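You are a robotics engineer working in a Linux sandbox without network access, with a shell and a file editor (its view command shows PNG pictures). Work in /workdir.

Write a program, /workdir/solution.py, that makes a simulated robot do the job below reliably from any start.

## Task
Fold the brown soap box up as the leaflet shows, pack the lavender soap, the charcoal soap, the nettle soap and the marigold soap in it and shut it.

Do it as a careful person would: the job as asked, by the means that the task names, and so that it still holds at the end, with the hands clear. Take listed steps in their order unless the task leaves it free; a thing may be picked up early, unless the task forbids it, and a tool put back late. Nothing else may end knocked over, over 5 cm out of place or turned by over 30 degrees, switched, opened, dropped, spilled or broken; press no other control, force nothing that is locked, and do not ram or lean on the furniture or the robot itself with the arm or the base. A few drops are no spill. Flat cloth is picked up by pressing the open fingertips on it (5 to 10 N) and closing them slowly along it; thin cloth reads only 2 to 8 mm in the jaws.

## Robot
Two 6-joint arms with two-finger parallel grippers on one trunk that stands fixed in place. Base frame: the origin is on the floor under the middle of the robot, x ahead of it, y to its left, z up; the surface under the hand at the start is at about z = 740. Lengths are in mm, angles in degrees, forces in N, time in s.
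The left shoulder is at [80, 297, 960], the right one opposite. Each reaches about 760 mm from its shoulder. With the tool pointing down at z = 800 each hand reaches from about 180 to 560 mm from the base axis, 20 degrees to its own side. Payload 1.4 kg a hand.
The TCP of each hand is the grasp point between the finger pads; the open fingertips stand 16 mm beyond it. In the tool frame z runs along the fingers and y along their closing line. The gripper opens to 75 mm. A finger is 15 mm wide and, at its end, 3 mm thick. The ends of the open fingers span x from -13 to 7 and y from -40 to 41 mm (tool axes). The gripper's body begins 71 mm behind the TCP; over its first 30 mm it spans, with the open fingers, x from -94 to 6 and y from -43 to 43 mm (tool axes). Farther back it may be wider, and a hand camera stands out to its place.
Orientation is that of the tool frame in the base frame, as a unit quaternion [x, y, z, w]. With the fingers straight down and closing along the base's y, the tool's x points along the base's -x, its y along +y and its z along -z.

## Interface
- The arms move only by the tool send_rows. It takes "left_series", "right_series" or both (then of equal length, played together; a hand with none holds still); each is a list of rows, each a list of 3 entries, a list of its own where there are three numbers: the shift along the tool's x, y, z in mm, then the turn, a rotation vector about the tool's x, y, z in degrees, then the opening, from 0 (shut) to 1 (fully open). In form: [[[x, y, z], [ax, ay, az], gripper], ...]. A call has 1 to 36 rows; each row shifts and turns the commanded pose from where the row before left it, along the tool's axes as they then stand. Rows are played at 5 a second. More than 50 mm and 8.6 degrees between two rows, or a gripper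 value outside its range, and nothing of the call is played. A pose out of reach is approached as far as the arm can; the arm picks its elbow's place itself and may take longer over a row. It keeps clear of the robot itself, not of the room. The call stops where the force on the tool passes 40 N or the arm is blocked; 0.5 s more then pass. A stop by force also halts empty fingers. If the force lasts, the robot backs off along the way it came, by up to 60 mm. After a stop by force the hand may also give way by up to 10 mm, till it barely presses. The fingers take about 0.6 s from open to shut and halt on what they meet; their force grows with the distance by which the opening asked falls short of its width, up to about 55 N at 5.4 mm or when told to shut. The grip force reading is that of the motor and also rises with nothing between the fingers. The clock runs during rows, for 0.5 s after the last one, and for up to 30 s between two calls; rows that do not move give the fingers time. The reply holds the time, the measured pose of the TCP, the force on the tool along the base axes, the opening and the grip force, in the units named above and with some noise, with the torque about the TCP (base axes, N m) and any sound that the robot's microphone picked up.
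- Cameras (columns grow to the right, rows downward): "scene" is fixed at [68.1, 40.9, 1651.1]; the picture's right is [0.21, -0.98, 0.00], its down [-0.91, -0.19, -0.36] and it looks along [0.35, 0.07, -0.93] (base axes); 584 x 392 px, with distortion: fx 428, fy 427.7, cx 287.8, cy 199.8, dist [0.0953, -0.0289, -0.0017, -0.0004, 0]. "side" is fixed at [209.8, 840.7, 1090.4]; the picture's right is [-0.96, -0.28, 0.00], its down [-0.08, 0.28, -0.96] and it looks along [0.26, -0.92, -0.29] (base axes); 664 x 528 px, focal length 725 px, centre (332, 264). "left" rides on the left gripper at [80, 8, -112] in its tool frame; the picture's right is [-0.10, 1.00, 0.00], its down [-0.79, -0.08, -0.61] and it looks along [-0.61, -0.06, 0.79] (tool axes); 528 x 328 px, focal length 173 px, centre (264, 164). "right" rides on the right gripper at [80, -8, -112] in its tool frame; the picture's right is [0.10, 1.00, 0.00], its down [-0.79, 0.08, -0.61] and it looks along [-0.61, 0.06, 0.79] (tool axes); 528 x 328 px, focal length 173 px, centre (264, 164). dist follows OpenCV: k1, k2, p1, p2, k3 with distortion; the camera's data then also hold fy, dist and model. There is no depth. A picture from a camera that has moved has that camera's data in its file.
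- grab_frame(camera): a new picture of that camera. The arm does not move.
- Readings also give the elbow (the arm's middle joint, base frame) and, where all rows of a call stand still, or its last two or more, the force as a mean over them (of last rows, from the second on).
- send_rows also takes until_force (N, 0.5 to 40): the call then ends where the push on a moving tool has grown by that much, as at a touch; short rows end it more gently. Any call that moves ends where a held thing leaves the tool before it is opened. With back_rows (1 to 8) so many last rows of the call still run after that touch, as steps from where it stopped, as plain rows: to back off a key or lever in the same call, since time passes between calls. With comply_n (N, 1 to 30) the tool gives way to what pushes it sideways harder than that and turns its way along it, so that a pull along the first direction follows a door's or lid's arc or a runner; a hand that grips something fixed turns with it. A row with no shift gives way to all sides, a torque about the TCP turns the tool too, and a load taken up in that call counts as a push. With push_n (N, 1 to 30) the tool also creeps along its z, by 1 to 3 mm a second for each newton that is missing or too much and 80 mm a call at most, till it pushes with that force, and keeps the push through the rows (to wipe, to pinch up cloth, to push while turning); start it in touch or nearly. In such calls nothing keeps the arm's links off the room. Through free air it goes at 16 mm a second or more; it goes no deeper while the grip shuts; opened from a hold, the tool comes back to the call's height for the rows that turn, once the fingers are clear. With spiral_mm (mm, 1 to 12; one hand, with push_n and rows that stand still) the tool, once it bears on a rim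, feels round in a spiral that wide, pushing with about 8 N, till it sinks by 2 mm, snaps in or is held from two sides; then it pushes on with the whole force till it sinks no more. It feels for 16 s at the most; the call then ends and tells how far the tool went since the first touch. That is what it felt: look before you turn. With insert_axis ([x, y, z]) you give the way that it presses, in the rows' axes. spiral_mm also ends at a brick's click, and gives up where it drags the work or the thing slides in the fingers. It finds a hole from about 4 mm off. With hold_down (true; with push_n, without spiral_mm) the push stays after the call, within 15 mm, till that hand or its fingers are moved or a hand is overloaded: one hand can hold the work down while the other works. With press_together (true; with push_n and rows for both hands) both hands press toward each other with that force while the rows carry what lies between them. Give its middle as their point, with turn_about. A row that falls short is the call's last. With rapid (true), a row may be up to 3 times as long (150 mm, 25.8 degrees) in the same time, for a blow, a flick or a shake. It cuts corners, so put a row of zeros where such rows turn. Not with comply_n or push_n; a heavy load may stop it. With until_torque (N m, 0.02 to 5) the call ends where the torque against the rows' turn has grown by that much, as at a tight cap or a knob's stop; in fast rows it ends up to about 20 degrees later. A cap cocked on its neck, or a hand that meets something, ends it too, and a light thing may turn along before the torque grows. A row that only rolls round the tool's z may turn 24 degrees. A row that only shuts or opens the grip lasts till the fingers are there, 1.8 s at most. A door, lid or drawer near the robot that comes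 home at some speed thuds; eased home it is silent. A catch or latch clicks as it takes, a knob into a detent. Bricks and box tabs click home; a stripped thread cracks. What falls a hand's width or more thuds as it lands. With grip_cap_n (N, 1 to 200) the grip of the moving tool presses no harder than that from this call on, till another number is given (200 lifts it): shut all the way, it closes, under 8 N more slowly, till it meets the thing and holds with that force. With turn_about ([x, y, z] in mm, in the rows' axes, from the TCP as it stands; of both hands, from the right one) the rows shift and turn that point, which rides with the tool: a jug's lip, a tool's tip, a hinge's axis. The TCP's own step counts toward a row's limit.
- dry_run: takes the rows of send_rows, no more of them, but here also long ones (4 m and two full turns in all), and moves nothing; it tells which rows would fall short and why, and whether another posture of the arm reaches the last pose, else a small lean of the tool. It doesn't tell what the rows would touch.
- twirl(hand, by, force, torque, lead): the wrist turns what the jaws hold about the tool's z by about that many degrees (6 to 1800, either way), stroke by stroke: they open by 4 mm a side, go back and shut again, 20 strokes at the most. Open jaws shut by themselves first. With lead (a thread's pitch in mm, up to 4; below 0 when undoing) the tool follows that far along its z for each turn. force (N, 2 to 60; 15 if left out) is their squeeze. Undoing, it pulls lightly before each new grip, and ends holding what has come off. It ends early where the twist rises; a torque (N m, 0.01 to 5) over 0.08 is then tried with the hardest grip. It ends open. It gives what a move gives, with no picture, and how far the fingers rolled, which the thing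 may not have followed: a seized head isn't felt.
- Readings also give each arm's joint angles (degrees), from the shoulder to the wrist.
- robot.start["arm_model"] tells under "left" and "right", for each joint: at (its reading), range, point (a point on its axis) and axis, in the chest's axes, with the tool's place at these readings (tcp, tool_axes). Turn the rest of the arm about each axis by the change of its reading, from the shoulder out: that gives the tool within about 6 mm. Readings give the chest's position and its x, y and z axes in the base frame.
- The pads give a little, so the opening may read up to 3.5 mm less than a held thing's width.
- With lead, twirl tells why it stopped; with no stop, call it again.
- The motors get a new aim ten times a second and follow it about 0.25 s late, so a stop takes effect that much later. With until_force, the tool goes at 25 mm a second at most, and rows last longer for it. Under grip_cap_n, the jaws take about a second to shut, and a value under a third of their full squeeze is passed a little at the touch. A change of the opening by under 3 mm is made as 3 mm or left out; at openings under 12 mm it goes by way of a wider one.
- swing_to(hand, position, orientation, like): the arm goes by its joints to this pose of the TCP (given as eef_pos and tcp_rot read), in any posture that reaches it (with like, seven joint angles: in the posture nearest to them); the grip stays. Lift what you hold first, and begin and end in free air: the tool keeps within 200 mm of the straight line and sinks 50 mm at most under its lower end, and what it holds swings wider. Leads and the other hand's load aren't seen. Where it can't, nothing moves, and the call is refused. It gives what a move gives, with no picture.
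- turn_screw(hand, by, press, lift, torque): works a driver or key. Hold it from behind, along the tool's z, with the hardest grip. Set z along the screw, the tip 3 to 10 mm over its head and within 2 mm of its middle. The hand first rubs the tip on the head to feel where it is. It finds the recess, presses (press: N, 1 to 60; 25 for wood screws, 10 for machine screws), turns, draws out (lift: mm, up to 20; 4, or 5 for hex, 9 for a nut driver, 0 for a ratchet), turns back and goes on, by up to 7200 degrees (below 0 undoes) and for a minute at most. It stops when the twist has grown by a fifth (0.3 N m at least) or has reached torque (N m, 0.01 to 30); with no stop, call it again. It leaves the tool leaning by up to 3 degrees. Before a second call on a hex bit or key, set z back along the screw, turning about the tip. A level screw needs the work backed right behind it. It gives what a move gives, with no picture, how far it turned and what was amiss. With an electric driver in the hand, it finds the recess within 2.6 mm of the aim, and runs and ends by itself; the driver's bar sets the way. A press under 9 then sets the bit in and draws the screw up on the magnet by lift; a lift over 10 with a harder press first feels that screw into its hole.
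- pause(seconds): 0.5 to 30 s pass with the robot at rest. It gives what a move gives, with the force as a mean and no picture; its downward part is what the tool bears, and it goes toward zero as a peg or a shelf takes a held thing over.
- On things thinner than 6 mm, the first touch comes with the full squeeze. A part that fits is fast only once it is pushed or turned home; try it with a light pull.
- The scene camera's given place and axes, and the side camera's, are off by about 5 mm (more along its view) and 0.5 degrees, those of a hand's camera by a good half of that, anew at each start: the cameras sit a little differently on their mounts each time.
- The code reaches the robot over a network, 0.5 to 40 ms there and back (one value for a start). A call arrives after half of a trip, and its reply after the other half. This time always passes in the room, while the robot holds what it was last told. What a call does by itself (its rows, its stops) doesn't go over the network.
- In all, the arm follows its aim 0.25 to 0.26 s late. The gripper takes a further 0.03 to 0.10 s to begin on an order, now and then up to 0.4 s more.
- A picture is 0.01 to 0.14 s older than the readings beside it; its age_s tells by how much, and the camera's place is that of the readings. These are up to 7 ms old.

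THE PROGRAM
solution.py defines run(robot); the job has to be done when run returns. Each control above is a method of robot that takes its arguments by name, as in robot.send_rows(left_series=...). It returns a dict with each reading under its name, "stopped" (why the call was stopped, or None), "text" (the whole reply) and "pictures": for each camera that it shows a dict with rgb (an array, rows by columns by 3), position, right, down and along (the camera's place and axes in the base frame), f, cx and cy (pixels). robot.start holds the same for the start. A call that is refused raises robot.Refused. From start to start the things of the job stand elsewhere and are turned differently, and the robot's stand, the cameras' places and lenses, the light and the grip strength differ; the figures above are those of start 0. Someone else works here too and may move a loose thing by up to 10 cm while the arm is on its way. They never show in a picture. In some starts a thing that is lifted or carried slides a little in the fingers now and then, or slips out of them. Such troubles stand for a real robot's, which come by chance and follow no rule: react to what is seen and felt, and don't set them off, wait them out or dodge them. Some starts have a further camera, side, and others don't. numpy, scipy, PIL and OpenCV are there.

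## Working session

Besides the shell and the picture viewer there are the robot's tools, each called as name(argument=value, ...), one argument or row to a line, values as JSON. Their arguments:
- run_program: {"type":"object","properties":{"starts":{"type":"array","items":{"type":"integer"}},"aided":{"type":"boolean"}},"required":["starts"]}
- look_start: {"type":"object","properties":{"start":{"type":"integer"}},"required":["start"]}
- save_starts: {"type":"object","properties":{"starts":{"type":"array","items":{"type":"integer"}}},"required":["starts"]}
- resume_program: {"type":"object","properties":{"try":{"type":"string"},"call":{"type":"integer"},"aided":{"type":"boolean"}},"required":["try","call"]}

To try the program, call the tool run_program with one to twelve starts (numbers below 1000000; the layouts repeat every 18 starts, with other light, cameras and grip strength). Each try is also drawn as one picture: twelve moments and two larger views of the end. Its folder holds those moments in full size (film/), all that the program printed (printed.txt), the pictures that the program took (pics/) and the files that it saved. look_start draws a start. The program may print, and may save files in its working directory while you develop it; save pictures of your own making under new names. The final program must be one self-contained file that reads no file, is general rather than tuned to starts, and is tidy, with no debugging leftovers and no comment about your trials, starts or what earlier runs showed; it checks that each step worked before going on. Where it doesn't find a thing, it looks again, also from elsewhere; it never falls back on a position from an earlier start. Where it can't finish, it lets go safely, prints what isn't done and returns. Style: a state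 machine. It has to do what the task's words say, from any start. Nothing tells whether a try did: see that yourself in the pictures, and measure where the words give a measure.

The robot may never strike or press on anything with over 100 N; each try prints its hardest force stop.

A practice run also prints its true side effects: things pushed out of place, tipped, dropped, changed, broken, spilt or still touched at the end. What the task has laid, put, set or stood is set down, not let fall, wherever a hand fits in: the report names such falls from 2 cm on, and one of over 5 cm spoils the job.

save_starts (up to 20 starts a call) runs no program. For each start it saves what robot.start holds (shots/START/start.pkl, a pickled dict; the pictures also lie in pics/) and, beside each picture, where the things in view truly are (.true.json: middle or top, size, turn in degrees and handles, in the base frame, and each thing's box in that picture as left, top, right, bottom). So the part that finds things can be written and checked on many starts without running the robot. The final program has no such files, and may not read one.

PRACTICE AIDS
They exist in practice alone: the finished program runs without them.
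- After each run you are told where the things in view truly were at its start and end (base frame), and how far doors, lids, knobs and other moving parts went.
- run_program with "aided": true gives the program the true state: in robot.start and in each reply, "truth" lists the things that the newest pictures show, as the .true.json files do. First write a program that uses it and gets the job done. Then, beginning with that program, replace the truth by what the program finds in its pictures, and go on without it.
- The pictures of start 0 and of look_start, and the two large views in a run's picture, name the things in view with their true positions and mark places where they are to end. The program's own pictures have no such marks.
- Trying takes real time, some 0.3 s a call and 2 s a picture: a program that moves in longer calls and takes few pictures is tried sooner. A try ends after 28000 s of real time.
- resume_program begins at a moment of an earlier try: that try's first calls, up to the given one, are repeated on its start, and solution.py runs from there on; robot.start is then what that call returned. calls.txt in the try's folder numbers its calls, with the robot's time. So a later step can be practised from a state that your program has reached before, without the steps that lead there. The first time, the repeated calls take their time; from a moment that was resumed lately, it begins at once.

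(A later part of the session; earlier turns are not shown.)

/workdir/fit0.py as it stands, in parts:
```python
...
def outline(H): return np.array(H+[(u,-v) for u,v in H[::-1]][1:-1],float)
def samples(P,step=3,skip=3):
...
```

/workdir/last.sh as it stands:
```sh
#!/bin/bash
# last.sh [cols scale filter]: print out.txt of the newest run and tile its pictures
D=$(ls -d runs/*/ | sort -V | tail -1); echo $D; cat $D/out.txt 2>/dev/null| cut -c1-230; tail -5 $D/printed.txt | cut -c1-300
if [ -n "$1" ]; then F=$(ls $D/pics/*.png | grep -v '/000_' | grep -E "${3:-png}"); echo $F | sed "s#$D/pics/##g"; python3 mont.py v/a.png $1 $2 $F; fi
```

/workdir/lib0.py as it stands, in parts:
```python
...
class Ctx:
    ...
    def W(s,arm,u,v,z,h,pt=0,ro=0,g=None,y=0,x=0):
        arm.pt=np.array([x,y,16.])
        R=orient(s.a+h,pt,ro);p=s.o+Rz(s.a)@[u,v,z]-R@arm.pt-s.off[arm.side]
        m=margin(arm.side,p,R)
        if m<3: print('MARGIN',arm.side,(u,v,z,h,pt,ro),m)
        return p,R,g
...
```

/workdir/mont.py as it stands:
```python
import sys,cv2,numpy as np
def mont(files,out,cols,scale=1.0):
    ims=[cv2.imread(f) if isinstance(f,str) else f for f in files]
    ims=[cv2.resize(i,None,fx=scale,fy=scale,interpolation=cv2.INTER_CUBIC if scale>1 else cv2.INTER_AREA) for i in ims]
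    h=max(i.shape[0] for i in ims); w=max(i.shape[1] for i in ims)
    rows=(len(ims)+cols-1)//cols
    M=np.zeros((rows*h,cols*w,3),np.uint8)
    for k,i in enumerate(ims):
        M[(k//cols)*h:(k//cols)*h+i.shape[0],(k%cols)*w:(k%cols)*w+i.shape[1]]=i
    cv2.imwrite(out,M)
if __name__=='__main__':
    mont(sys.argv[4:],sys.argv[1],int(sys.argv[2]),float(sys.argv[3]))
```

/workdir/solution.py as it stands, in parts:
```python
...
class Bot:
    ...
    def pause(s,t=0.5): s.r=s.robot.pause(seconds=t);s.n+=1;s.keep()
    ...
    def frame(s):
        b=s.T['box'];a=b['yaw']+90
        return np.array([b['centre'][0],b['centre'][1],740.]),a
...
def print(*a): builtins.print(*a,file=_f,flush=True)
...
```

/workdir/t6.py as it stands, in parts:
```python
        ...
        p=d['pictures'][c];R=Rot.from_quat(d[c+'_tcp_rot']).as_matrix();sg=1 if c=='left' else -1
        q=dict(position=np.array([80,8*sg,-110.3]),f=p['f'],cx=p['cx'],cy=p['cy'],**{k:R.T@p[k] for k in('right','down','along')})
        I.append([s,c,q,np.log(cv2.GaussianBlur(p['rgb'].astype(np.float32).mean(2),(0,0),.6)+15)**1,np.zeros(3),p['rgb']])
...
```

```bash
mkdir -p /workdir/src && cd /workdir && cat > src/a_geom.py <<'E'
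import cv2
import numpy as np
from scipy.ndimage import map_coordinates
from scipy.optimize import least_squares
from scipy.spatial.transform import Rotation

TABLE = 740.0
UP = np.array([0.0, 0.0, 1.0])


class Trouble(Exception):
    """A step did not work."""


# ---------------------------------------------------------------- geometry

def vec(*values):
    return np.array(values, float)


def sin(degrees):
    return np.sin(np.radians(degrees))


def cos(degrees):
    return np.cos(np.radians(degrees))


def bearing(x, y):
    return np.degrees(np.arctan2(y, x))


def wrap(degrees, period=360.0):
    return (degrees + period / 2) % period - period / 2


def rot(degrees):
    """The matrix of a rotation vector."""
    return cv2.Rodrigues(np.radians(np.array(degrees, float)))[0]


def unrot(matrix):
    return Rotation.from_matrix(matrix).as_rotvec(degrees=True)


def yaw(degrees):
    return rot([0, 0, degrees])


def orient(heading, pitch=0.0, roll=0.0):
    """Tool pointing down, its slanted side (-x) toward the heading.

    The fingertips lead along the heading by pitch, and to its left by roll.
    """
    return yaw(heading) @ rot([0, -pitch, 0]) @ rot([roll, 0, 0]) @ np.diag([-1.0, 1.0, -1.0])


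UPPER_ARM, FOREARM, WRIST = 264.0, vec(-60, 0, 245), 74.0
HAND = vec(44, 0, 166.3)
JOINT_LOW = vec(-148, -88, 20, -88, 2, -118)
JOINT_HIGH = vec(173, 118, 175, 88, 178, 118)


def shoulder(side):
    """side is 1 for the left arm and -1 for the right one."""
    return vec(60, 300 * side, 960)


def forward(side, q):
    """Joint angles to the pose of the TCP."""
    R = yaw(-side * q[0])
    p = shoulder(side) + R @ [20, 0, 0]
    for angle, link in zip(q[1:4], (UP * UPPER_ARM, FOREARM, UP * WRIST)):
        R = R @ rot([0, angle, 0])
        p = p + R @ link
    R = R @ rot([side * (90 - q[4]), 0, 0]) @ yaw(-side * q[5])
    return p + R @ HAND, R


def inverse(side, p, R):
    """Joint angles for a pose of the TCP; the elbow is straight where it is too far."""
    w = p - R @ HAND - shoulder(side)
    swing = bearing(w[0], w[1])
    Q = yaw(-swing) @ R
    z = Q[:, 2]
    dip = bearing(z[0], -z[2])
    out, up = np.hypot(w[0], w[1]) - 20 - WRIST * cos(dip), w[2] + WRIST * sin(dip)
    a, b = UPPER_ARM, np.linalg.norm(FOREARM)
    c = np.clip(np.hypot(out, up), 30, a + b - 1e-6)
    q2 = 90 - bearing(out, up) - np.degrees(np.arccos((a * a + c * c - b * b) / (2 * a * c)))
    q3 = 180 - np.degrees(np.arccos((a * a + b * b - c * c) / (2 * a * b))) + bearing(FOREARM[2], -FOREARM[0])
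    x = vec(-sin(dip), 0, -cos(dip))
    spin = bearing(Q[:, 0] @ x, Q[:, 0] @ np.cross(z, x))
    lean = np.degrees(np.arcsin(np.clip(z[1], -1, 1)))
    return vec(-side * swing, q2, q3, dip + 90 - q2 - q3, 90 + side * lean, -side * spin)


def slack(q):
    """Degrees left to the nearest joint stop."""
    return min((q - JOINT_LOW).min(), (JOINT_HIGH - q).min())

E
cat > src/b_arm.py <<'E'

# ---------------------------------------------------------------- arms

OPENING = 75.0
TIP = 16.0


class Arm:
    """One arm. Poses are true ones: the errors of the readings are taken out."""

    def __init__(self, name, reply):
        self.name = name
        self.side = 1 if name == "left" else -1
        self.joint_error = np.zeros(6)
        self.base_error = np.zeros(3)
        self.read(reply)
        self.sent = self.motor_pose
        self.gap = OPENING
        picture = reply["pictures"][name]
        p, R = self.motor_pose
        self.eye = R.T @ (np.array(picture["position"]) - p), R.T @ camera_axes(picture)
        self.eye_shift = np.zeros(3)
        self.eye_turn = np.zeros(3)

    def read(self, reply):
        self.motor_pose = (np.array(reply[self.name + "_eef_pos"], float),
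                           Rotation.from_quat(reply[self.name + "_tcp_rot"]).as_matrix())
        self.width = reply[self.name + "_width"]
        self.force = np.array(reply[self.name + "_force"], float)

    def true(self, motor_pose):
        p, R = forward(self.side, inverse(self.side, *motor_pose) + self.joint_error)
        return p + self.base_error, R

    def joints(self, p, R):
        return inverse(self.side, p - self.base_error, R) - self.joint_error

    @property
    def pose(self):
        return self.true(self.motor_pose)

    @property
    def aim(self):
        return self.true(self.sent)

    def point(self, on_tool):
        p, R = self.pose
        return p + R @ on_tool

    def reaches(self, p, R, spare=1.0):
        return slack(self.joints(p, R)) > spare

    def rows(self, way, step=40.0, turn=8.0):
        """Rows along straight lines through waypoints (position, rotation, gap)."""
        rows = []
        (p, R), gap = self.aim, self.gap
        for p1, R1, gap1 in way:
            gap = gap if gap1 is None else gap1
            spin = unrot(R.T @ R1)
            count = max(1, int(np.ceil(max(np.linalg.norm(p1 - p) / step, np.linalg.norm(spin) / turn))))
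            for t in np.arange(1, count + 1) / count:
                rows.append((self.joints(p + (p1 - p) * t, R @ rot(spin * t)), gap))
            p, R = p1, R1
        return rows

    def swing_rows(self, way):
        """Rows through waypoints that move the joints evenly, for free air."""
        rows = []
        q, gap = inverse(self.side, *self.sent), self.gap
        for p1, R1, gap1 in way:
            gap = gap if gap1 is None else gap1
            q1 = np.clip(self.joints(p1, R1), JOINT_LOW + 1, JOINT_HIGH - 1)
            poses = [forward(self.side, q + (q1 - q) * t) for t in np.linspace(0, 1, 7)]
            load = max(max(np.linalg.norm(b[0] - a[0]) / 45, np.linalg.norm(unrot(a[1].T @ b[1])) / 8)
                       for a, b in zip(poses, poses[1:]))
            count = max(1, int(np.ceil(6 * load)))
            rows += [(q + (q1 - q) * t, gap) for t in np.arange(1, count + 1) / count]
            q = q1
        return rows

    def series(self, rows):
        """The rows as send_rows takes them; the arm notes them as sent."""
        series = []
        for q, self.gap in rows:
            p, R = forward(self.side, np.clip(q, JOINT_LOW + 0.5, JOINT_HIGH - 0.5))
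            p0, R0 = self.sent
            shift, spin = R0.T @ (p - p0), unrot(R0.T @ R)
            shift *= min(1.0, 49.5 / (np.linalg.norm(shift) + 1e-9))
            spin *= min(1.0, 8.5 / (np.linalg.norm(spin) + 1e-9))
            series.append([shift.tolist(), spin.tolist(), float(np.clip(self.gap / OPENING, 0, 1))])
            self.sent = p0 + R0 @ shift, R0 @ rot(spin)
        return series

    def camera(self, picture):
        """True place and axes of the hand camera for one of its pictures."""
        R = camera_axes(picture) @ self.eye[1].T
        p, R = self.true((np.array(picture["position"]) - R @ self.eye[0], R))
        return p + R @ (self.eye[0] + self.eye_shift), R @ rot(self.eye_turn) @ self.eye[1]

E
cat > src/c_view.py <<'E'

# ---------------------------------------------------------------- pictures

def camera_axes(picture):
    axes = np.column_stack([picture[key] for key in ("right", "down", "along")])
    return Rotation.from_matrix(axes).as_matrix()


class View:
    """A picture, its camera, and its colours relative to the bare table's."""

    def __init__(self, picture, place=None):
        self.picture = picture
        self.position, self.axes = place or (np.array(picture["position"], float), camera_axes(picture))
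        rgb = cv2.GaussianBlur(np.asarray(picture["rgb"], np.float32), (0, 0), 0.6) + 4
        self.height, self.width = rgb.shape[:2]
        grey = rgb.mean(2)
        warm = np.log(rgb[..., 0] / rgb[..., 2])
        green = np.log(rgb[..., 1] / np.sqrt(rgb[..., 0] * rgb[..., 2]))
        bright = grey > np.percentile(grey, 50)
        counts, edges = np.histogram(warm[bright], np.arange(-0.5, 1.5, 0.02))
        counts = counts * (edges[:-1] < np.percentile(warm[bright], 45))
        table = bright & (abs(warm - edges[np.convolve(counts, np.ones(5), "same").argmax()] - 0.01) < 0.08)
        self.grey = grey / np.median(grey[table])
        self.warm = warm - np.median(warm[table])
        self.green = green - np.median(green[table])

    def local(self, points):
        return (np.asarray(points, float) - self.position) @ self.axes

    def pixels(self, local):
        """Pixels of points given in the camera's axes."""
        c = self.picture
        depth = np.maximum(local[..., 2], 1.0)
        x, y = local[..., 0] / depth, local[..., 1] / depth
        if c.get("dist") is not None:
            k1, k2, p1, p2, k3 = c["dist"]
            r2 = np.minimum(x * x + y * y, 1.5)
            gain = 1 + k1 * r2 + k2 * r2 ** 2 + k3 * r2 ** 3
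            x, y = (x * gain + 2 * p1 * x * y + p2 * (r2 + 2 * x * x),
                    y * gain + p1 * (r2 + 2 * y * y) + 2 * p2 * x * y)
        return np.stack([c["f"] * x + c["cx"], c.get("fy", c["f"]) * y + c["cy"]], -1)

    def project(self, points):
        return self.pixels(self.local(points))

    def shows(self, pixels, border=3):
        x, y = pixels[..., 0], pixels[..., 1]
        return (x > border) & (x < self.width - 1 - border) & (y > border) & (y < self.height - 1 - border)

    def plan(self, image, xs, ys, z):
        """An image laid out on the level z: rows go along x, columns along y."""
        points = np.stack(np.broadcast_arrays(xs[:, None], ys[None], z), -1)
        pixels = self.project(points).astype(np.float32)
        return cv2.remap(image.astype(np.float32), pixels[..., 0], pixels[..., 1], cv2.INTER_LINEAR)

    def cardness(self):
        """1 on card, -1 on what is plainly something else, 0 where it is too dark to tell."""
        card = np.clip((self.warm - 0.28) / 0.1, -1, 1)
        card = np.minimum(card, np.clip((1.05 - self.warm) / 0.1, -1, 1))
        card = np.minimum(card, np.clip((0.22 - abs(self.green)) / 0.05, -1, 1))
        return card * (self.grey > 0.33)


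def sample(image, pixels):
    return map_coordinates(image, [pixels[..., 1], pixels[..., 0]], order=1, mode="nearest")


def peak(strength, places):
    """Place and height of each row's strongest response, between the samples."""
    best = strength.argmax(1)
    near = np.clip(best[:, None] + np.arange(-2, 3), 0, len(places) - 1)
    weight = np.take_along_axis(strength, near, 1).clip(1e-6) ** 2
    return (weight * places[near]).sum(1) / weight.sum(1), strength.max(1)


def normals(view, points, along, outward):
    """Pixels of edge points, and the edges' outward normals in the picture."""
    pixels = view.project(points)
    run = view.project(points + along) - pixels
    normal = np.column_stack([-run[:, 1], run[:, 0]]) / (np.linalg.norm(run, axis=1)[:, None] + 1e-9)
    return pixels, normal * np.sign(((view.project(points + outward) - pixels) * normal).sum(1))[:, None]


# Outlines of an open finger in the tool frame: two ends, and the way out of the finger.
FINGER_EDGES = [((-7.8, 37.5, 11.2), (-20.3, 37.5, -4.8), (0, -1, 0)),
                ((-20.3, 37.5, -4.8), (-33.6, 37.5, -26.8), (0, -1, 0)),
                ((8, 40.3, 11.2), (8, 43.5, -6.8), (0, 1, 0)),
                ((8, 43.5, -9.8), (8, 56.4, -40.8), (0, 1, 0))]


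def find_eye_shift(arm, pictures):
    """How far the hand camera sits off its given place, from the open fingers' outline."""
    edges = np.array([np.array(edge) * [1, sign, 1] for edge in FINGER_EDGES for sign in (1, -1)])
    a, b, outward = np.repeat(edges, 9, 0).transpose(1, 0, 2)
    points = a + (b - a) * np.tile(np.linspace(0.1, 0.9, 9), len(edges))[:, None]
    view = View(pictures[0], arm.eye)
    grey = np.mean([View(picture).grey for picture in pictures], 0)
    shift = np.zeros(3)
    for reach in (14, 10, 6, 4, 3):
        pixels, normal = normals(view, points - shift, (b - a) / 50, outward)
        steps = np.arange(-reach - 1, reach + 1.1, 0.5)
        line = sample(grey, pixels[:, None] + normal[:, None] * steps[:, None])
        rise = line[:, 4:] - line[:, :-4]
        rough = peak(rise / (line[:, :-4] + 0.15), steps[2:-2])[0]
        found = pixels + normal * peak(rise * (abs(steps[2:-2] - rough[:, None]) < 2.2), steps[2:-2])[0][:, None]
        shift = least_squares(lambda s: ((view.project(points - s) - found) * normal).sum(1), shift,
                              loss="cauchy", f_scale=max(0.4, reach / 6)).x
    return shift

E
cat > src/d_box.py <<'E'

# ---------------------------------------------------------------- the box
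# Box frame: the origin is on the table under the middle of the base, u points to the lid, v to its left.

CARD = 2.6
SIDE_V, END_U, EAR_U, WALL = 91.4, 74.1, 70.8, 39.3
TOP_U, INNER_U, LID_U, FLAP_U, WING_V = -113.4, -120.3, 113.4, 251.0, 86.3

# The left half of the flat blank's outline, from the inner wall to the tuck flap.
HALF_BLANK = [(-157.5, 0), (-157.5, 32), (-160.5, 33), (-160.5, 67), (-157.5, 68), (-157.5, 85.9), (-121.4, 88.7),
              (-121.4, 118.7), (-101.5, 128.7), (-71, 128.7), (-71, 130.7), (71, 130.7), (71, 128.7),
              (97.5, 128.7), (117.3, 118.7), (117.3, 86.3), (119.2, 86.3), (126.2, 100.3), (139.3, 110.4),
              (154.4, 118), (233.5, 118), (245.3, 87.1), (251, 86.3), (251, 82.6), (282.8, 70.4), (282.8, 0)]


def mirrored(half):
    return np.array(half + [(u, -v) for u, v in half[::-1] if v], float)


BLANK = mirrored(HALF_BLANK)


def rim(polygon, spacing=3.0):
    """Points along a clockwise outline, with its direction and outward normal there."""
    points, along = [], []
    for a, b in zip(polygon, np.roll(polygon, -1, 0)):
        length = np.linalg.norm(b - a)
        for t in np.arange(3, length - 2.99, spacing):
            points.append(a + (b - a) * t / length)
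            along.append((b - a) / length)
    points, along = (np.pad(x, ((0, 0), (0, 1))) for x in (points, along))
    return points, along, np.cross(UP, along)


class Box:
    """Where the box lies and how far each panel is folded."""

    def __init__(self, x, y, heading):
        self.x, self.y, self.heading = x, y, heading

    def at(self, points):
        return np.asarray(points, float) @ yaw(self.heading).T + [self.x, self.y, TABLE]

    def local(self, points):
        return (np.asarray(points, float) - [self.x, self.y, TABLE]) @ yaw(self.heading)


def find_blank(views):
    """The flat blank's rough place, by laying its shape over the table seen from above."""
    cell = 4.0
    xs, ys = np.arange(-150, 1100, cell), np.arange(-750, 750, cell)
    card = np.clip(sum(view.plan(view.cardness(), xs, ys, TABLE + CARD) for view in views), -1, 1)
    best = None
    for heading in np.arange(-180, 180, 2.0):
        corners = (BLANK @ yaw(heading)[:2, :2].T / cell + 80)[:, ::-1]
        shape = cv2.fillPoly(np.zeros((161, 161), np.uint8), [np.int32(corners * 16)], 1, shift=4)
        border = cv2.dilate(shape, np.ones((9, 9), np.uint8)) - shape
        pattern = shape / shape.sum() - 0.6 * border / border.sum()
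        score = cv2.matchTemplate(card, pattern.astype(np.float32), cv2.TM_CCORR) / 1.6
        i, j = np.unravel_index(score.argmax(), score.shape)
        if best is None or score[i, j] > best[0]:
            best = score[i, j], Box(xs[i + 80], ys[j + 80], heading)
    return best


def place_camera(view, box, rough):
    """Moves the view's camera so that the flat blank's outline fits; tells whether it did."""
    points, along, outward = rim(BLANK)
    clear = ~((abs(points[:, 1]) < 98) & (abs(abs(points[:, 0]) - 119) < 4))
    turn = yaw(box.heading)
    points, along, outward = box.at(points[clear]), along[clear] @ turn.T, outward[clear] @ turn.T
    if rough:
        card = cv2.GaussianBlur(view.cardness().astype(np.float32), (0, 0), 2)
        probes = [view.local(points[::3] + outward[::3] * d) for d in (-12, 12)]

        def fit(spin):
            inside, outside = (view.pixels(probe @ rot(spin)) for probe in probes)
            return ((sample(card, inside) - sample(card, outside)) * view.shows(inside) * view.shows(outside)).sum()

        grid = np.arange(-10, 10.1, 2)
        view.axes = view.axes @ rot(max(((a, b, c) for a in grid for b in grid for c in (-6, -3, 0, 3, 6)), key=fit))
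    for reach in (16, 12, 8, 5, 3, 2, 2):
        edge = points + np.outer(((view.position - points) * outward).sum(1) < 0, UP * CARD)
        pixels, normal = normals(view, edge, along, outward)
        steps = np.arange(-reach - 3, reach + 3.1, 0.5)
        line = pixels[:, None] + normal[:, None] * steps[:, None]
        warm, grey = sample(view.warm, line), sample(view.grey, line)
        plausible = (warm[:, :-12] > 0.3) & (warm[:, :-12] < 1) & (warm[:, 12:] < 0.25) & (grey[:, 12:] > 0.45)
        offset, strength = peak((warm[:, 4:-8] - warm[:, 8:-4]) * plausible, steps[6:-6])
        good = (strength > 0.12) & view.shows(pixels) & (view.local(edge)[:, 2] > 20)
        if good.sum() < 80:
            return False
        found, local = (pixels + normal * offset[:, None])[good], view.local(edge[good])

        def misses(x):
            return ((view.pixels((local - x[:3]) @ rot(x[3:] / 4)) - found) * normal[good]).sum(1)

        result = least_squares(lambda x: np.r_[misses(x), x * 0.03], np.zeros(6), loss="cauchy",
                               f_scale=max(0.5, reach / 4), max_nfev=8)
        view.position, view.axes = view.position + view.axes @ result.x[:3], view.axes @ rot(result.x[3:] / 4)
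    return (abs(misses(result.x)) < 0.5).sum() > max(130, 0.75 * good.sum())


def calibrate(arms, box, sightings):
    """Fits both arms' errors and the blank's place to the sightings (arm, picture, camera on the box)."""
    eye_shifts = [arm.eye_shift for arm in arms]
    start = vec(box.x, box.y, box.heading)
    spread = np.r_[np.tile([0.5, 0.6, 0.7, 5, 4, 4, 20, 20, 20, 0.7, 0.7, 0.7, 0.35, 0.35, 0.35], 2), 10, 10, 2]

    def misses(x):
        box.x, box.y, box.heading = start + x[30:]
        out = [x / spread]
        for arm, eye_shift, own in zip(arms, eye_shifts, x[:30].reshape(2, 15)):
            arm.joint_error, arm.base_error = own[:6].copy(), own[6:9].copy()
            arm.eye_shift, arm.eye_turn = eye_shift + own[9:12], own[12:].copy()
            usual = vec(380, 100 * arm.side, 820), orient(0)
            out.append((arm.true(usual)[0] - usual[0]) / 6)
        for arm, picture, (position, axes) in sightings:
            p, R = arm.camera(picture)
            out += [(p - box.at(position)) / 0.7, unrot(R @ (yaw(box.heading) @ axes).T) / 0.17]
        return np.concatenate(out)

    rest = misses(least_squares(misses, np.zeros(33), x_scale=spread, loss="soft_l1", max_nfev=25).x)
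    return np.sqrt(np.mean(rest[39:] ** 2))

E
cat > src/e_rig.py <<'E'

# ---------------------------------------------------------------- the robot

class Rig:
    """Both arms, the cameras and what is known about the box."""

    def __init__(self, robot):
        self.robot = robot
        self.left, self.right = self.arms = [Arm(name, robot.start) for name in ("left", "right")]
        self.box = None
        self.reply = robot.start

    def take(self, reply):
        self.reply = reply
        for arm in self.arms:
            arm.read(reply)

    def play(self, plans, **options):
        """Plays rows for one arm or both; tells whether all of them ran."""
        count = max(len(rows) for rows in plans.values())
        plans = {arm: rows + rows[-1:] * (count - len(rows)) for arm, rows in plans.items()}
        for first in range(0, count, 36):
            series = {arm.name + "_series": arm.series(rows[first:first + 36]) for arm, rows in plans.items()}
            self.take(self.robot.send_rows(**series, **options))
            if self.reply["stopped"] or "out of reach" in self.reply["text"]:
                for arm in plans:
                    arm.sent = arm.motor_pose
                return False
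        return True

    def move(self, arm, *way, step=40.0, turn=8.0, **options):
        return self.play({arm: arm.rows(way, step, turn)}, **options)

    def swing(self, ways):
        return self.play({arm: arm.swing_rows(way) for arm, way in ways.items()})

    def rest(self, seconds=0.5):
        self.take(self.robot.pause(seconds=seconds))

    def picture(self, name):
        return self.robot.grab_frame(camera=name)["pictures"][name]

    def look(self, arm):
        picture = self.picture(arm.name)
        return View(picture, arm.camera(picture))

    def aside(self, arm):
        return vec(290, 330 * arm.side, 930), orient(0, 10), OPENING

    def on_box(self, point, heading=0.0, pitch=0.0, roll=0.0, gap=None, finger=(0, 0, TIP)):
        """The waypoint that puts a point of the tool at a point of the box frame."""
        R = orient(self.box.heading + heading, pitch, roll)
        return self.box.at(point) - R @ np.array(finger, float), R, gap


def survey(rig):
    """Finds the blank, and looks at it from several sides to learn the arms' errors."""
    rig.swing({arm: [rig.aside(arm)] for arm in rig.arms})
    score, rig.box = find_blank([View(rig.picture("scene"))])
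    if score < 0.5:
        raise Trouble("the blank is not to be seen")
    box = rig.box
    middle = box.at([20, 0, 0])
    sightings = []
    for arm in rig.arms:
        pictures = []
        for x, y, z, heading, pitch, roll in ((0, 90, 170, 0, 15, 10), (-20, 60, 140, 75, 25, 0),
                                              (0, 20, 110, 35, 5, -15), (30, 70, 110, 0, 20, 28),
                                              (-30, 110, 130, 50, 0, 0)):
            p = vec(np.clip(middle[0] + x, 340, 430), middle[1] * 0.7 + y * arm.side, TABLE + z)
            rig.swing({arm: [(p, orient(-heading * arm.side, pitch, -roll * arm.side), OPENING)]})
            rig.rest()
            pictures.append(rig.picture(arm.name))
        rig.swing({arm: [rig.aside(arm)]})
        arm.eye_shift = find_eye_shift(arm, pictures)
        for picture in pictures:
            view = View(picture, arm.camera(picture))
            if place_camera(view, box, rough=True):
                sightings.append((arm, picture, (box.local(view.position), yaw(-box.heading) @ view.axes)))
    misfit = calibrate(rig.arms, box, sightings)
    note("survey", score, len(sightings), misfit, box.x, box.y, box.heading)
    for arm in rig.arms:
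        note(arm.name, arm.joint_error, arm.base_error, arm.eye_shift, arm.eye_turn)

E
cat > src/y_dev.py <<'E'

# ---- dev hooks
import pickle, builtins, copy
np.set_printoptions(suppress=True, linewidth=200, precision=1)
_f = open('out.txt', 'w')
def note(*a):
    builtins.print(*[round(float(x), 2) if isinstance(x, (float, np.floating)) else x for x in a], file=_f, flush=True)
class Spy:
    def __init__(s, robot):
        s.robot = robot; s.start = robot.start; s.Refused = robot.Refused; s.n = 0; s.T = {}; s.seen = []; s.log = []; s.truth(robot.start)
    def truth(s, r):
        if r.get('truth') is not None and r.get('pictures'):
            s.seen = []
            for t in r['truth']:
                k = t['name'].replace('brown soap box', '').strip() or 'box'; s.T[k] = t; s.seen.append(k)
    def __getattr__(s, name):
        def call(**kw):
            r = getattr(s.robot, name)(**kw); s.n += 1; s.truth(r)
            if name == 'grab_frame':
                s.log.append(dict(n=s.n, cam=kw['camera'], pic=r['pictures'][kw['camera']], T={k: s.T[k] for k in s.seen}))
            elif name != 'dry_run':
                extra = [l for l in r['text'].split('\n') if not l.startswith(('t:', 'left_', 'right_', 'chest', 'left joints allow', 'right joints allow'))]
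                if extra or r['stopped']: note('   !', s.n, r['stopped'], extra)
            return r
        return call
SAVED = {}
def keep(rig, tag):
    spy = rig.robot; d = {k: v for k, v in rig.__dict__.items() if k not in ('robot', 'reply')}
    SAVED[tag] = pickle.dumps(dict(n=spy.n, T=spy.T, d=dump(d)))
    pickle.dump(SAVED, open('keep.pkl', 'wb')); note('== keep', tag, 'call', spy.n, 't', rig.reply.get('t'))
def dump(x):
    if isinstance(x, (Arm, Box)): return ('@', type(x).__name__, {k: dump(v) for k, v in x.__dict__.items()})
    if isinstance(x, dict): return {k: dump(v) for k, v in x.items()}
    if isinstance(x, list): return [dump(v) for v in x]
    return x
def undump(x):
    if isinstance(x, tuple) and len(x) == 3 and isinstance(x[0], str) and x[0] == '@':
        o = object.__new__(globals()[x[1]]); o.__dict__.update(undump(x[2])); return o
    if isinstance(x, dict): return {k: undump(v) for k, v in x.items()}
    if isinstance(x, list): return [undump(v) for v in x]
    return x
def begin(robot, resume=None):
    spy = Spy(robot)
    if not resume: return Rig(spy)
    SAVED.update(pickle.load(open('/workdir/runs/%s/keep.pkl' % resume[0], 'rb')))
    k = pickle.loads(SAVED[resume[1]]); rig = object.__new__(Rig); rig.__dict__.update(undump(k['d']))
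    rig.left, rig.right = rig.arms; rig.robot = spy; rig.reply = robot.start; spy.n = k['n']; spy.T = k['T']
    return rig
def finish(rig):
    for e in rig.robot.log:
        if e['cam'] in ('left', 'right'): e['place'] = getattr(rig, e['cam']).camera(e['pic'])
    pickle.dump(rig.robot.log, open('log.pkl', 'wb'))
def say(rig, arm, tag='', finger=(0, 0, TIP)):
    p, R = arm.aim; p1, R1 = arm.pose; b = rig.box; Q = yaw(-b.heading)
    note(tag, arm.name[0], rig.robot.n, 'cmd', b.local(p + R @ np.array(finger)), 'tip', b.local(arm.point(np.array(finger))), 'rot', Q @ unrot(R1 @ R.T), 'F', Q @ arm.force, 'w', arm.width, 'slack %.0f' % slack(inverse(arm.side, *arm.sent)))
def angles(rig, *cams):
    seen = set(); T = rig.robot.T
    for c in cams: rig.picture(c); seen |= set(rig.robot.seen)
    short = lambda k: ''.join(w[0] if w in ('left', 'right') else w[:4] for w in k.split())
    b = T['box']
    return ' '.join('%s=%.1f' % (short(k), T[k]['now']) for k in sorted(seen) if abs(T[k].get('now', 0)) > .4) + (' box %s %s %s' % (b['centre'], b['yaw'] + 90, b['tilt']) if 'box' in seen else '')

E
cat > mk.sh <<'E'
#!/bin/bash
# mk.sh exp.py : dev build
cat src/[a-x]_*.py src/y_dev.py $1 > solution.py; python3 -m py_compile solution.py
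E
chmod +x mk.sh
cat > e5.py <<'E'
def run(robot):
    rig=begin(robot)
    survey(rig);rig.rest();keep(rig,'survey')
    note(rig.robot.T['box'])
    finish(rig)
E
./mk.sh e5.py
```

```text
(no output)
```

run_program(
  starts=[17,9],
  aided=true,
)

```text
start 17: the program ran to its end; ended at 44 s after 35 calls; force stops 0; side effects: none; picture: runs/014_start17/film.png
truly, at the start (base frame, mm): brown soap box middle [475.0, -24.0, 741.0], turned -86.0 degrees; lavender soap middle [366.0, 171.0, 752.0], turned 121.0 degrees; brown soap box inside top [477.0, -24.0, 743.0], turned -86.0 degrees; charcoal soap middle [590.0, 177.0, 752.0], turned 156.0 degrees; nettle soap middle [520.0, -225.0, 752.0], turned 0.0 degrees; marigold soap middle [517.0, -344.0, 752.0], turned 93.0 degrees; brown soap box left front ear middle [373.0, 80.0, 741.0], turned to 0.0 degrees (shut 90.0, open 0.0); brown soap box inner wall middle [337.0, -34.0, 741.0], turned to 0.0 degrees (shut 90.0, open 0.0); brown soap box wall top middle [359.0, -32.0, 741.0], turned to 0.0 degrees (shut 90.0, open 0.0); brown soap box front wall middle [382.0, -31.0, 741.0], turned to -0.0 degrees (shut 90.0, open 0.0); brown soap box right front ear middle [388.0, -142.0, 741.0], turned to 0.0 degrees (shut 90.0, open 0.0); brown soap box left side middle [467.0, 87.0, 741.0], turned to 0.0 degrees (shut 90.0, open 0.0); brown soap box right side middle [483.0, -135.0, 741.0], turned to 0.0 degrees (shut 90.0, open 0.0); brown soap box left back ear middle [560.0, 93.0, 741.0], turned to 0.0 degrees (shut 90.0, open 0.0); brown soap box back wall middle [569.0, -18.0, 741.0], turned to -0.0 degrees (shut 90.0, open 0.0); brown soap box right back ear middle [576.0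, -128.0, 741.0], turned to 0.0 degrees (shut 90.0, open 0.0)
truly, at the end (base frame, mm): brown soap box middle [475.0, -24.0, 741.0], turned -86.0 degrees; lavender soap middle [366.0, 171.0, 752.0], turned 121.0 degrees; brown soap box inside top [477.0, -24.0, 743.0], turned -86.0 degrees; charcoal soap middle [590.0, 177.0, 752.0], turned 156.0 degrees; nettle soap middle [520.0, -225.0, 752.0], turned 0.0 degrees; marigold soap middle [517.0, -344.0, 752.0], turned 93.0 degrees; gift crate middle [458.0, 400.0, 756.0], turned -90.0 degrees; brown soap box right front ear middle [388.0, -142.0, 741.0], turned to 0.0 degrees (shut 90.0, open 0.0); brown soap box left front ear middle [373.0, 80.0, 741.0], turned to 0.0 degrees (shut 90.0, open 0.0); brown soap box right side middle [483.0, -135.0, 741.0], turned to 0.0 degrees (shut 90.0, open 0.0); brown soap box inner wall middle [337.0, -34.0, 741.0], turned to 0.0 degrees (shut 90.0, open 0.0); brown soap box left side middle [467.0, 87.0, 741.0], turned to 0.0 degrees (shut 90.0, open 0.0); brown soap box wall top middle [359.0, -32.0, 741.0], turned to 0.0 degrees (shut 90.0, open 0.0); brown soap box front wall middle [382.0, -31.0, 741.0], turned to -0.0 degrees (shut 90.0, open 0.0); brown soap box right back ear middle [576.0, -128.0, 741.0], turned to 0.0 degrees (shut 90.0, open 0.0); brown soap box left back ear middle [560.0, 93.0, 741.0], turned to 0.0 degrees (shut 90.0, open 0.0)
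truly, parts that move: brown soap box left front ear turns from 90 (shut) to 0 (open) degrees: 0 at the start, 0 to 0 on the way, 0 at the end; brown soap box inner wall turns from 90 (shut) to 0 (open) degrees: 0 at the start, 0 to 0 on the way, 0 at the end; brown soap box wall top turns from 90 (shut) to 0 (open) degrees: 0 at the start, 0 to 0 on the way, 0 at the end; brown soap box front wall turns from 90 (shut) to 0 (open) degrees: -0 at the start, -0 to -0 on the way, -0 at the end; brown soap box right front ear turns from 90 (shut) to 0 (open) degrees: 0 at the start, 0 to 0 on the way, 0 at the end; brown soap box left side turns from 90 (shut) to 0 (open) degrees: 0 at the start, 0 to 0 on the way, 0 at the end; brown soap box right side turns from 90 (shut) to 0 (open) degrees: 0 at the start, 0 to 0 on the way, 0 at the end; brown soap box left back ear turns from 90 (shut) to 0 (open) degrees: 0 at the start, 0 to 0 on the way, 0 at the end

start 9: the program ran to its end; ended at 44 s after 35 calls; force stops 0; side effects: none; picture: runs/014_start9/film.png
truly, at the start (base frame, mm): brown soap box middle [374.0, 34.0, 741.0], turned -86.0 degrees; lavender soap middle [606.0, 240.0, 752.0], turned -57.0 degrees; brown soap box inside top [376.0, 34.0, 743.0], turned -86.0 degrees; charcoal soap middle [328.0, 259.0, 752.0], turned 31.0 degrees; nettle soap middle [359.0, -174.0, 752.0], turned 147.0 degrees; marigold soap middle [561.0, -206.0, 752.0], turned 85.0 degrees; brown soap box right front ear middle [287.0, -84.0, 741.0], turned to 0.0 degrees (shut 90.0, open 0.0); brown soap box right side middle [382.0, -77.0, 741.0], turned to 0.0 degrees (shut 90.0, open 0.0); brown soap box left front ear middle [271.0, 138.0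, 741.0], turned to 0.0 degrees (shut 90.0, open 0.0); brown soap box front wall middle [280.0, 27.0, 741.0], turned to -0.0 degrees (shut 90.0, open 0.0); brown soap box wall top middle [258.0, 25.0, 741.0], turned to -0.0 degrees (shut 90.0, open 0.0); brown soap box left side middle [366.0, 145.0, 741.0], turned to 0.0 degrees (shut 90.0, open 0.0); brown soap box inner wall middle [235.0, 24.0, 741.0], turned to -0.0 degrees (shut 90.0, open 0.0); brown soap box right back ear middle [475.0, -70.0, 741.0], turned to 0.0 degrees (shut 90.0, open 0.0); brown soap box back wall middle [467.0, 41.0, 741.0], turned to -0.0 degrees (shut 90.0, open 0.0); brown soap box left back ear middle [459.0, 151.0, 741.0], turned to 0.0 degrees (shut 90.0, open 0.0)
truly, at the end (base frame, mm): brown soap box middle [374.0, 34.0, 741.0], turned -86.0 degrees; lavender soap middle [606.0, 240.0, 752.0], turned -57.0 degrees; brown soap box inside top [376.0, 34.0, 743.0], turned -86.0 degrees; charcoal soap middle [328.0, 259.0, 752.0], turned 31.0 degrees; nettle soap middle [359.0, -174.0, 752.0], turned 147.0 degrees; marigold soap middle [561.0, -206.0, 752.0], turned 85.0 degrees; gift crate middle [408.0, 450.0, 756.0], turned -90.0 degrees; brown soap box left front ear middle [271.0, 138.0, 741.0], turned to 0.0 degrees (shut 90.0, open 0.0); brown soap box left side middle [366.0, 145.0, 741.0], turned to 0.0 degrees (shut 90.0, open 0.0); brown soap box right front ear middle [287.0, -84.0, 741.0], turned to 0.0 degrees (shut 90.0, open 0.0); brown soap box left back ear middle [459.0, 151.0, 741.0], turned to 0.0 degrees (shut 90.0, open 0.0); brown soap box right side middle [382.0, -77.0, 741.0], turned to 0.0 degrees (shut 90.0, open 0.0); brown soap box front wall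 middle [280.0, 27.0, 741.0], turned to -0.0 degrees (shut 90.0, open 0.0); brown soap box wall top middle [258.0, 25.0, 741.0], turned to -0.0 degrees (shut 90.0, open 0.0); brown soap box inner wall middle [235.0, 24.0, 741.0], turned to -0.0 degrees (shut 90.0, open 0.0); brown soap box right back ear middle [475.0, -70.0, 741.0], turned to 0.0 degrees (shut 90.0, open 0.0)
truly, parts that move: brown soap box right front ear turns from 90 (shut) to 0 (open) degrees: 0 at the start, 0 to 0 on the way, 0 at the end; brown soap box right side turns from 90 (shut) to 0 (open) degrees: 0 at the start, 0 to 0 on the way, 0 at the end; brown soap box left front ear turns from 90 (shut) to 0 (open) degrees: 0 at the start, 0 to 0 on the way, 0 at the end; brown soap box front wall turns from 90 (shut) to 0 (open) degrees: -0 at the start, -0 to -0 on the way, -0 at the end; brown soap box wall top turns from 90 (shut) to 0 (open) degrees: -0 at the start, -0 to -0 on the way, -0 at the end; brown soap box left side turns from 90 (shut) to 0 (open) degrees: 0 at the start, 0 to 0 on the way, 0 at the end; brown soap box inner wall turns from 90 (shut) to 0 (open) degrees: -0 at the start, -0 to -0 on the way, -0 at the end; brown soap box right back ear turns from 90 (shut) to 0 (open) degrees: 0 at the start, 0 to 0 on the way, 0 at the end
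```

```bash
cd /workdir && cat runs/014_*/out.txt; tail -5 runs/014_*/printed.txt; tail -3 runs/014_start17/calls.txt | cut -c1-200
```

```text
survey 0.73 10 0.7 478.86 -21.42 4.14
left [-0.8  0.5 -0.1 -3.8 -1.   0.8] [-14.3   4.2   6.8] [ 2.7  0.  -7.3] [-0.  -0.1 -0.1]
right [-0.5  0.   0.2 -0.9 -0.9 -1.6] [-0.8  1.9  1.5] [-0.5  1.9 -4.7] [-0.3 -0.3  0. ]
== keep survey call 35 t 43.9
{'name': 'brown soap box', 'centre': [475.0, -24.0, 741.0], 'size': [183.0, 148.0, 3.0], 'yaw': -86.0, 'tilt': 0, 'foot_top_z': [740.0, 743.0]}
survey 0.84 10 1.22 376.91 38.2 3.83
left [-0.6  0.4 -0.  -5.5 -2.1  2.2] [-19.2  10.5   7.4] [ 7.2 -0.   0.4] [-0.3 -0.3  0.1]
right [-0.6 -0.   0.2  0.6 -0.3 -3.4] [3.5 7.5 1.9] [-0.7 -0.2 -0.1] [-0.2 -0.2 -0.1]
== keep survey call 35 t 44.0
{'name': 'brown soap box', 'centre': [374.0, 34.0, 741.0], 'size': [183.0, 148.0, 3.0], 'yaw': -86.0, 'tilt': 0, 'foot_top_z': [740.0, 743.0]}
33 37.0 s grab_frame
34 38.9 s send_rows
35 43.9 s pausetail: option used in invalid context -- 5
```

```bash
cd /workdir && cat > e5.py <<'E'
def run(robot):
    rig=begin(robot,('014_start17','survey'));L,R=rig.arms;W=rig.on_box;b=rig.box
    def refit(arm):
        v=rig.look(arm);p0,A0=v.position.copy(),v.axes.copy();ok=place_camera(v,b,True)
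        d=unrot(A0@v.axes.T);c=b.at([0,0,0]);n=p0+A0@v.axes.T@(c-v.position)
        note('refit',ok,n-c,d);b.x,b.y=n[:2];b.heading+=d[2]
    w=lambda a,z,du=0:W([-50+du,65*a.side,z],-20*a.side,20,-15*a.side,0)
    rig.swing({a:[w(a,60)] for a in rig.arms})
    rig.play({a:a.rows([w(a,-14)],12) for a in rig.arms})
    for a in rig.arms: say(rig,a,'press')
    rig.play({a:a.rows([w(a,-14,-85)],10) for a in rig.arms})
    for a in rig.arms: say(rig,a,'drag')
    rig.play({a:a.rows([w(a,-14,-70),w(a,20,-70),w(a,100,-70)],20) for a in rig.arms})
    for a in rig.arms: say(rig,a,'up')
    note(angles(rig,'right'));b.x-=65;refit(R);refit(L)
    rig.rest();keep(rig,'dragged')
    fin=(0,-37.5,TIP)
    s=lambda d,z,ro:W([-30,-130.7+d,z],0,0,ro,75,fin)
    h=lambda z:W([-20,10,z],-10,15,-15,0)
    rig.swing({L:[h(50)],R:[s(-15,60,20)]})
    rig.move(L,h(-32),step=12);say(rig,L,'hold')
    for ro,pre in((13,45),(20,70),(40,70)):
        rig.move(R,s(-14,20,ro),s(-12,-4,ro),step=10);say(rig,R,'down',fin)
        rig.move(R,s(pre,-4,ro),step=10);say(rig,R,'push',fin)
        for z in range(6,40,5):
            rig.move(R,s(pre,z,ro),step=3);say(rig,R,angles(rig,'right'),fin)
            if b.local(R.point(np.array(fin)))[1]>-115: break
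        rig.move(R,s(pre,40,ro),s(-15,40,ro));note(angles(rig,'right'))
    finish(rig)
E
./mk.sh e5.py
```

```text
(no output)
```

resume_program(
  try="014_start17",
  call=35,
  aided=true,
)

```text
start 17: the program ran to its end; ended at 82 s after 38 calls; force stops 1, the hardest at 40 N; side effects: soap box is still touched; picture: runs/015_start17/film.png
truly, at the start (base frame, mm): brown soap box middle [475.0, -24.0, 741.0], turned -86.0 degrees; lavender soap middle [366.0, 171.0, 752.0], turned 121.0 degrees; brown soap box inside top [477.0, -24.0, 743.0], turned -86.0 degrees; charcoal soap middle [590.0, 177.0, 752.0], turned 156.0 degrees; nettle soap middle [520.0, -225.0, 752.0], turned 0.0 degrees; marigold soap middle [517.0, -344.0, 752.0], turned 93.0 degrees; brown soap box left front ear middle [373.0, 80.0, 741.0], turned to 0.0 degrees (shut 90.0, open 0.0); brown soap box inner wall middle [337.0, -34.0, 741.0], turned to 0.0 degrees (shut 90.0, open 0.0); brown soap box wall top middle [359.0, -32.0, 741.0], turned to 0.0 degrees (shut 90.0, open 0.0); brown soap box front wall middle [382.0, -31.0, 741.0], turned to -0.0 degrees (shut 90.0, open 0.0); brown soap box right front ear middle [388.0, -142.0, 741.0], turned to 0.0 degrees (shut 90.0, open 0.0); brown soap box left side middle [467.0, 87.0, 741.0], turned to 0.0 degrees (shut 90.0, open 0.0); brown soap box right side middle [483.0, -135.0, 741.0], turned to 0.0 degrees (shut 90.0, open 0.0); brown soap box left back ear middle [560.0, 93.0, 741.0], turned to 0.0 degrees (shut 90.0, open 0.0); brown soap box back wall middle [569.0, -18.0, 741.0], turned to -0.0 degrees (shut 90.0, open 0.0); brown soap box right back ear middle [576.0, -128.0, 741.0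], turned to 0.0 degrees (shut 90.0, open 0.0)
truly, at the end (base frame, mm): brown soap box middle [452.0, -33.0, 741.0], turned -86.0 degrees; lavender soap middle [366.0, 171.0, 752.0], turned 121.0 degrees; brown soap box inside top [453.0, -33.0, 743.0], turned -86.0 degrees; charcoal soap middle [590.0, 177.0, 752.0], turned 156.0 degrees; nettle soap middle [520.0, -225.0, 752.0], turned 0.0 degrees; marigold soap middle [517.0, -344.0, 752.0], turned 93.0 degrees; brown soap box front wall middle [358.0, -40.0, 742.0], turned to 0.1 degrees (shut 90.0, open 0.0); brown soap box right side middle [460.0, -144.0, 742.0], turned to 0.1 degrees (shut 90.0, open 0.0); brown soap box right front ear middle [366.0, -151.0, 742.0], turned to 0.0 degrees (shut 90.0, open 0.0); brown soap box wall top middle [335.0, -42.0, 742.0], turned to -0.0 degrees (shut 90.0, open 0.0); brown soap box left side middle [443.0, 78.0, 742.0], turned to 0.2 degrees (shut 90.0, open 0.0); brown soap box back wall middle [545.0, -25.0, 742.0], turned to 0.0 degrees (shut 90.0, open 0.0); brown soap box inner wall middle [313.0, -44.0, 742.0], turned to -0.0 degrees (shut 90.0, open 0.0); brown soap box left front ear middle [348.0, 71.0, 742.0], turned to 0.0 degrees (shut 90.0, open 0.0); brown soap box right back ear middle [553.0, -136.0, 742.0], turned to 0.2 degrees (shut 90.0, open 0.0); brown soap box left back ear middle [536.0, 85.0, 742.0], turned to 0.1 degrees (shut 90.0, open 0.0)
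truly, parts that move: brown soap box left front ear turns from 90 (shut) to 0 (open) degrees: 0 at the start, 0 to 0 on the way, 0 at the end; brown soap box inner wall turns from 90 (shut) to 0 (open) degrees: 0 at the start, 0 to 0 on the way, -0 at the end; brown soap box wall top turns from 90 (shut) to 0 (open) degrees: 0 at the start, 0 to 0 on the way, -0 at the end; brown soap box front wall turns from 90 (shut) to 0 (open) degrees: -0 at the start, -0 to 0.1 on the way, 0.1 at the end; brown soap box right front ear turns from 90 (shut) to 0 (open) degrees: 0 at the start, 0 to 0 on the way, 0 at the end; brown soap box left side turns from 90 (shut) to 0 (open) degrees: 0 at the start, 0 to 0.2 on the way, 0.2 at the end; brown soap box right side turns from 90 (shut) to 0 (open) degrees: 0 at the start, 0 to 13.3 on the way, 0.1 at the end; brown soap box left back ear turns from 90 (shut) to 0 (open) degrees: 0 at the start, 0 to 0.1 on the way, 0.1 at the end
```

```bash
cd /workdir && ./last.sh
```

```text
runs/015_start17/
press l 37 cmd [-50.  65. -14.] tip [-48.5  64.5   6.4] rot [-0.1 -0.1  0.2] F [-4.6  3.7 10.5] w 0.0 slack 71
press r 37 cmd [-50. -65. -14.] tip [-48.7 -66.3   5.3] rot [-0.1 -0.3 -0. ] F [-3.8 -3.6 11.2] w 0.0 slack 71
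drag l 38 cmd [-135.   65.  -14.] tip [-92.9  56.3   8.2] rot [-2.3 -7.8  2.1] F [4.  1.  4.2] w 0.0 slack 56
drag r 38 cmd [-135.  -65.  -14.] tip [-86.8 -61.8   7. ] rot [ 0.9 -9.1 -1.4] F [ 5.  -1.6  5.8] w 0.0 slack 48
up l 39 cmd [-120.   65.  100.] tip [-119.5   66.7   94.7] rot [ 0.7 -0.1  0.2] F [-0.8  0.8 -3.2] w 0.0 slack 60
up r 39 cmd [-120.  -65.  100.] tip [-119.6  -68.7   95.5] rot [-0.8  0.1 -0.2] F [-0.6 -1.2 -2.8] w 0.0 slack 59
 box [437.0, -27.0, 742.0] 5.0 0
refit True [26.  -1.8  0.1] [0.1 0.1 1.1]
refit True [-0.1 -1.5  1.2] [-0.2 -0.   0. ]
== keep dragged call 43 t 53.9
hold l 45 cmd [-20.  10. -32.] tip [-13.    1.4   5.5] rot [-2.3 -0.8 -0.5] F [-5.2  7.6 15. ] w 0.0 slack 63
down r 46 cmd [ -30.  -142.7   -4. ] tip [ -28.7 -143.3    0.7] rot [ 0.5 -0.4 -0. ] F [-0.4 -0.8  2.6] w 74.9 slack 48
push r 47 cmd [-30.  -85.7  -4. ] tip [ -28.9 -133.8    0.8] rot [-8.8  0.  -0.6] F [ -4.1 -10.9   4.5] w 75.0 slack 47
 box [444.0, -34.0, 741.0] 5.0 0 r 49 cmd [-30.  -85.7   6. ] tip [ -28.8 -134.2    1.6] rot [-8.9 -0.1 -0.6] F [ 1.3 -9.4 -0.8] w 75.0 slack 46
rside=1.0 box [444.0, -34.0, 741.0] 5.0 0 r 51 cmd [-30.  -85.7  11. ] tip [ -28.8 -134.3    2.3] rot [-8.8  0.  -0.6] F [ 0.5 -8.7 -0.9] w 75.0 slack 45
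rside=4.5 box [444.0, -34.0, 741.0] 5.0 0 r 53 cmd [-30.  -85.7  16. ] tip [ -28.8 -134.1    4.5] rot [-8.8  0.  -0.4] F [-0.5 -9.2 -3.3] w 75.0 slack 44
rside=9.2 box [444.0, -34.0, 741.0] 5.0 0 r 55 cmd [-30.  -85.7  21. ] tip [ -28.7 -133.9    8.1] rot [-8.9 -0.1 -0.5] F [ 9.5 -6.5 -6.4] w 75.0 slack 43
rside=13.3 box [444.0, -34.0, 741.0] 5.0 0 r 57 cmd [-30.  -85.7  26. ] tip [ -29.  -133.8   11.4] rot [-8.7  0.  -0.4] F [ 7.6 -4.8 -6. ] w 75.0 slack 43
 box [445.0, -35.0, 741.0] 5.0 0 r 59 cmd [-30.  -85.7  31. ] tip [ -31.8 -103.4   21. ] rot [-3.9  0.4 -0.5] F [-0.5 -1.7 -3.8] w 74.7 slack 42
   ! 60 None ['right hand out of reach, approached as far as the arm can: row 1 (row 1: the arm would meet the other arm; short by 7.0 mm and 0.0 degrees)']
 box [445.0, -35.0, 741.0] 5.0 0
down r 62 cmd [ -30.  -142.7   -4. ] tip [ -25.  -123.5    6.8] rot [ 3.6 -0.7  0.7] F [2.8 0.3 0.3] w 75.0 slack 50
push r 63 cmd [-30.  -60.7  -4. ] tip [-28.6 -76.5   7.1] rot [ 0.1  1.3 -2.9] F [ -3.8 -10.4   1.1] w 74.2 slack 51
   ! 64 None ['right hand out of reach, approached as far as the arm can: row 2 (row 2: the arm would meet the other arm; short by 3.0 mm and 0.0 degrees)']
 box [450.0, -39.0, 741.0] 5.0 0 r 65 cmd [-28.4 -76.7   7.3] tip [-28.4 -76.7   7.3] rot [0. 0. 0.] F [-2.4 -8.7  0.4] w 74.2 slack 48
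   ! 66 None ['right hand out of reach, approached as far as the arm can: row 1 (row 1: the arm would meet the other arm; short by 38.0 mm and 3.0 degrees)']
 box [450.0, -39.0, 741.0] 5.0 0
down r 68 cmd [ -30.  -142.7   -4. ] tip [ -25.2 -110.4    3.9] rot [ 3.5 -1.6  3.3] F [-2.6 -1.5  6.6] w 74.9 slack 49
push r 69 cmd [-30.  -60.7  -4. ] tip [-21.7 -92.2   4.1] rot [-6.  -0.2 -1.8] F [ -0.5 -19.4  14.7] w 75.0 slack 50
   ! 70 stopped in row 4 (right hand): the force on the tool passed its limit at 40 N (the readings are from after the stop) (hand on the other arm); the commanded pose is now the measured one ['stops so far: 1, the hardest at 40 
 box [452.0, -33.0, 741.0] 4.0 0 r 71 cmd [-22.  -67.8   9.7] tip [-22.  -67.8   9.7] rot [0. 0. 0.] F [-4.9 -0.9  2.4] w 75.0 slack 54
   ! 72 None ['stops so far: 1, the hardest at 40 N']
 box [452.0, -33.0, 741.0] 4.0 0
```

```bash
cd /workdir
cat > e5.py <<'E'
def run(robot):
    rig=begin(robot,('015_start17','dragged'));L,R=rig.arms;W=rig.on_box;b=rig.box
    fin=(0,-37.5,TIP)
    s=lambda d,z,ro:W([-20,-130.7+d,z],0,0,ro,75,fin)
    h=lambda z:W([-10,5,z],5,5,-40,0)
    rig.swing({L:[h(50)],R:[s(-15,60,20)]})
    rig.move(L,h(-35),step=12);say(rig,L,'hold')
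    ro=13
    rig.move(R,s(-14,20,ro),s(-12,-4,ro),step=10);say(rig,R,'down',fin)
    rig.move(R,s(50,-4,ro),step=12);say(rig,R,'push',fin)
    rig.move(R,s(50,15,ro),s(53,30,ro+3),s(55,36,ro+8),step=10);say(rig,R,angles(rig,'right'),fin)
    rig.picture('side')
    rig.move(R,s(60,30,ro+12),step=5);say(rig,R,angles(rig,'right'),fin)
    rig.move(R,s(-15,30,ro),step=10);note(angles(rig,'right'))
    finish(rig)
E
./mk.sh e5.py
```

```text
(no output)
```

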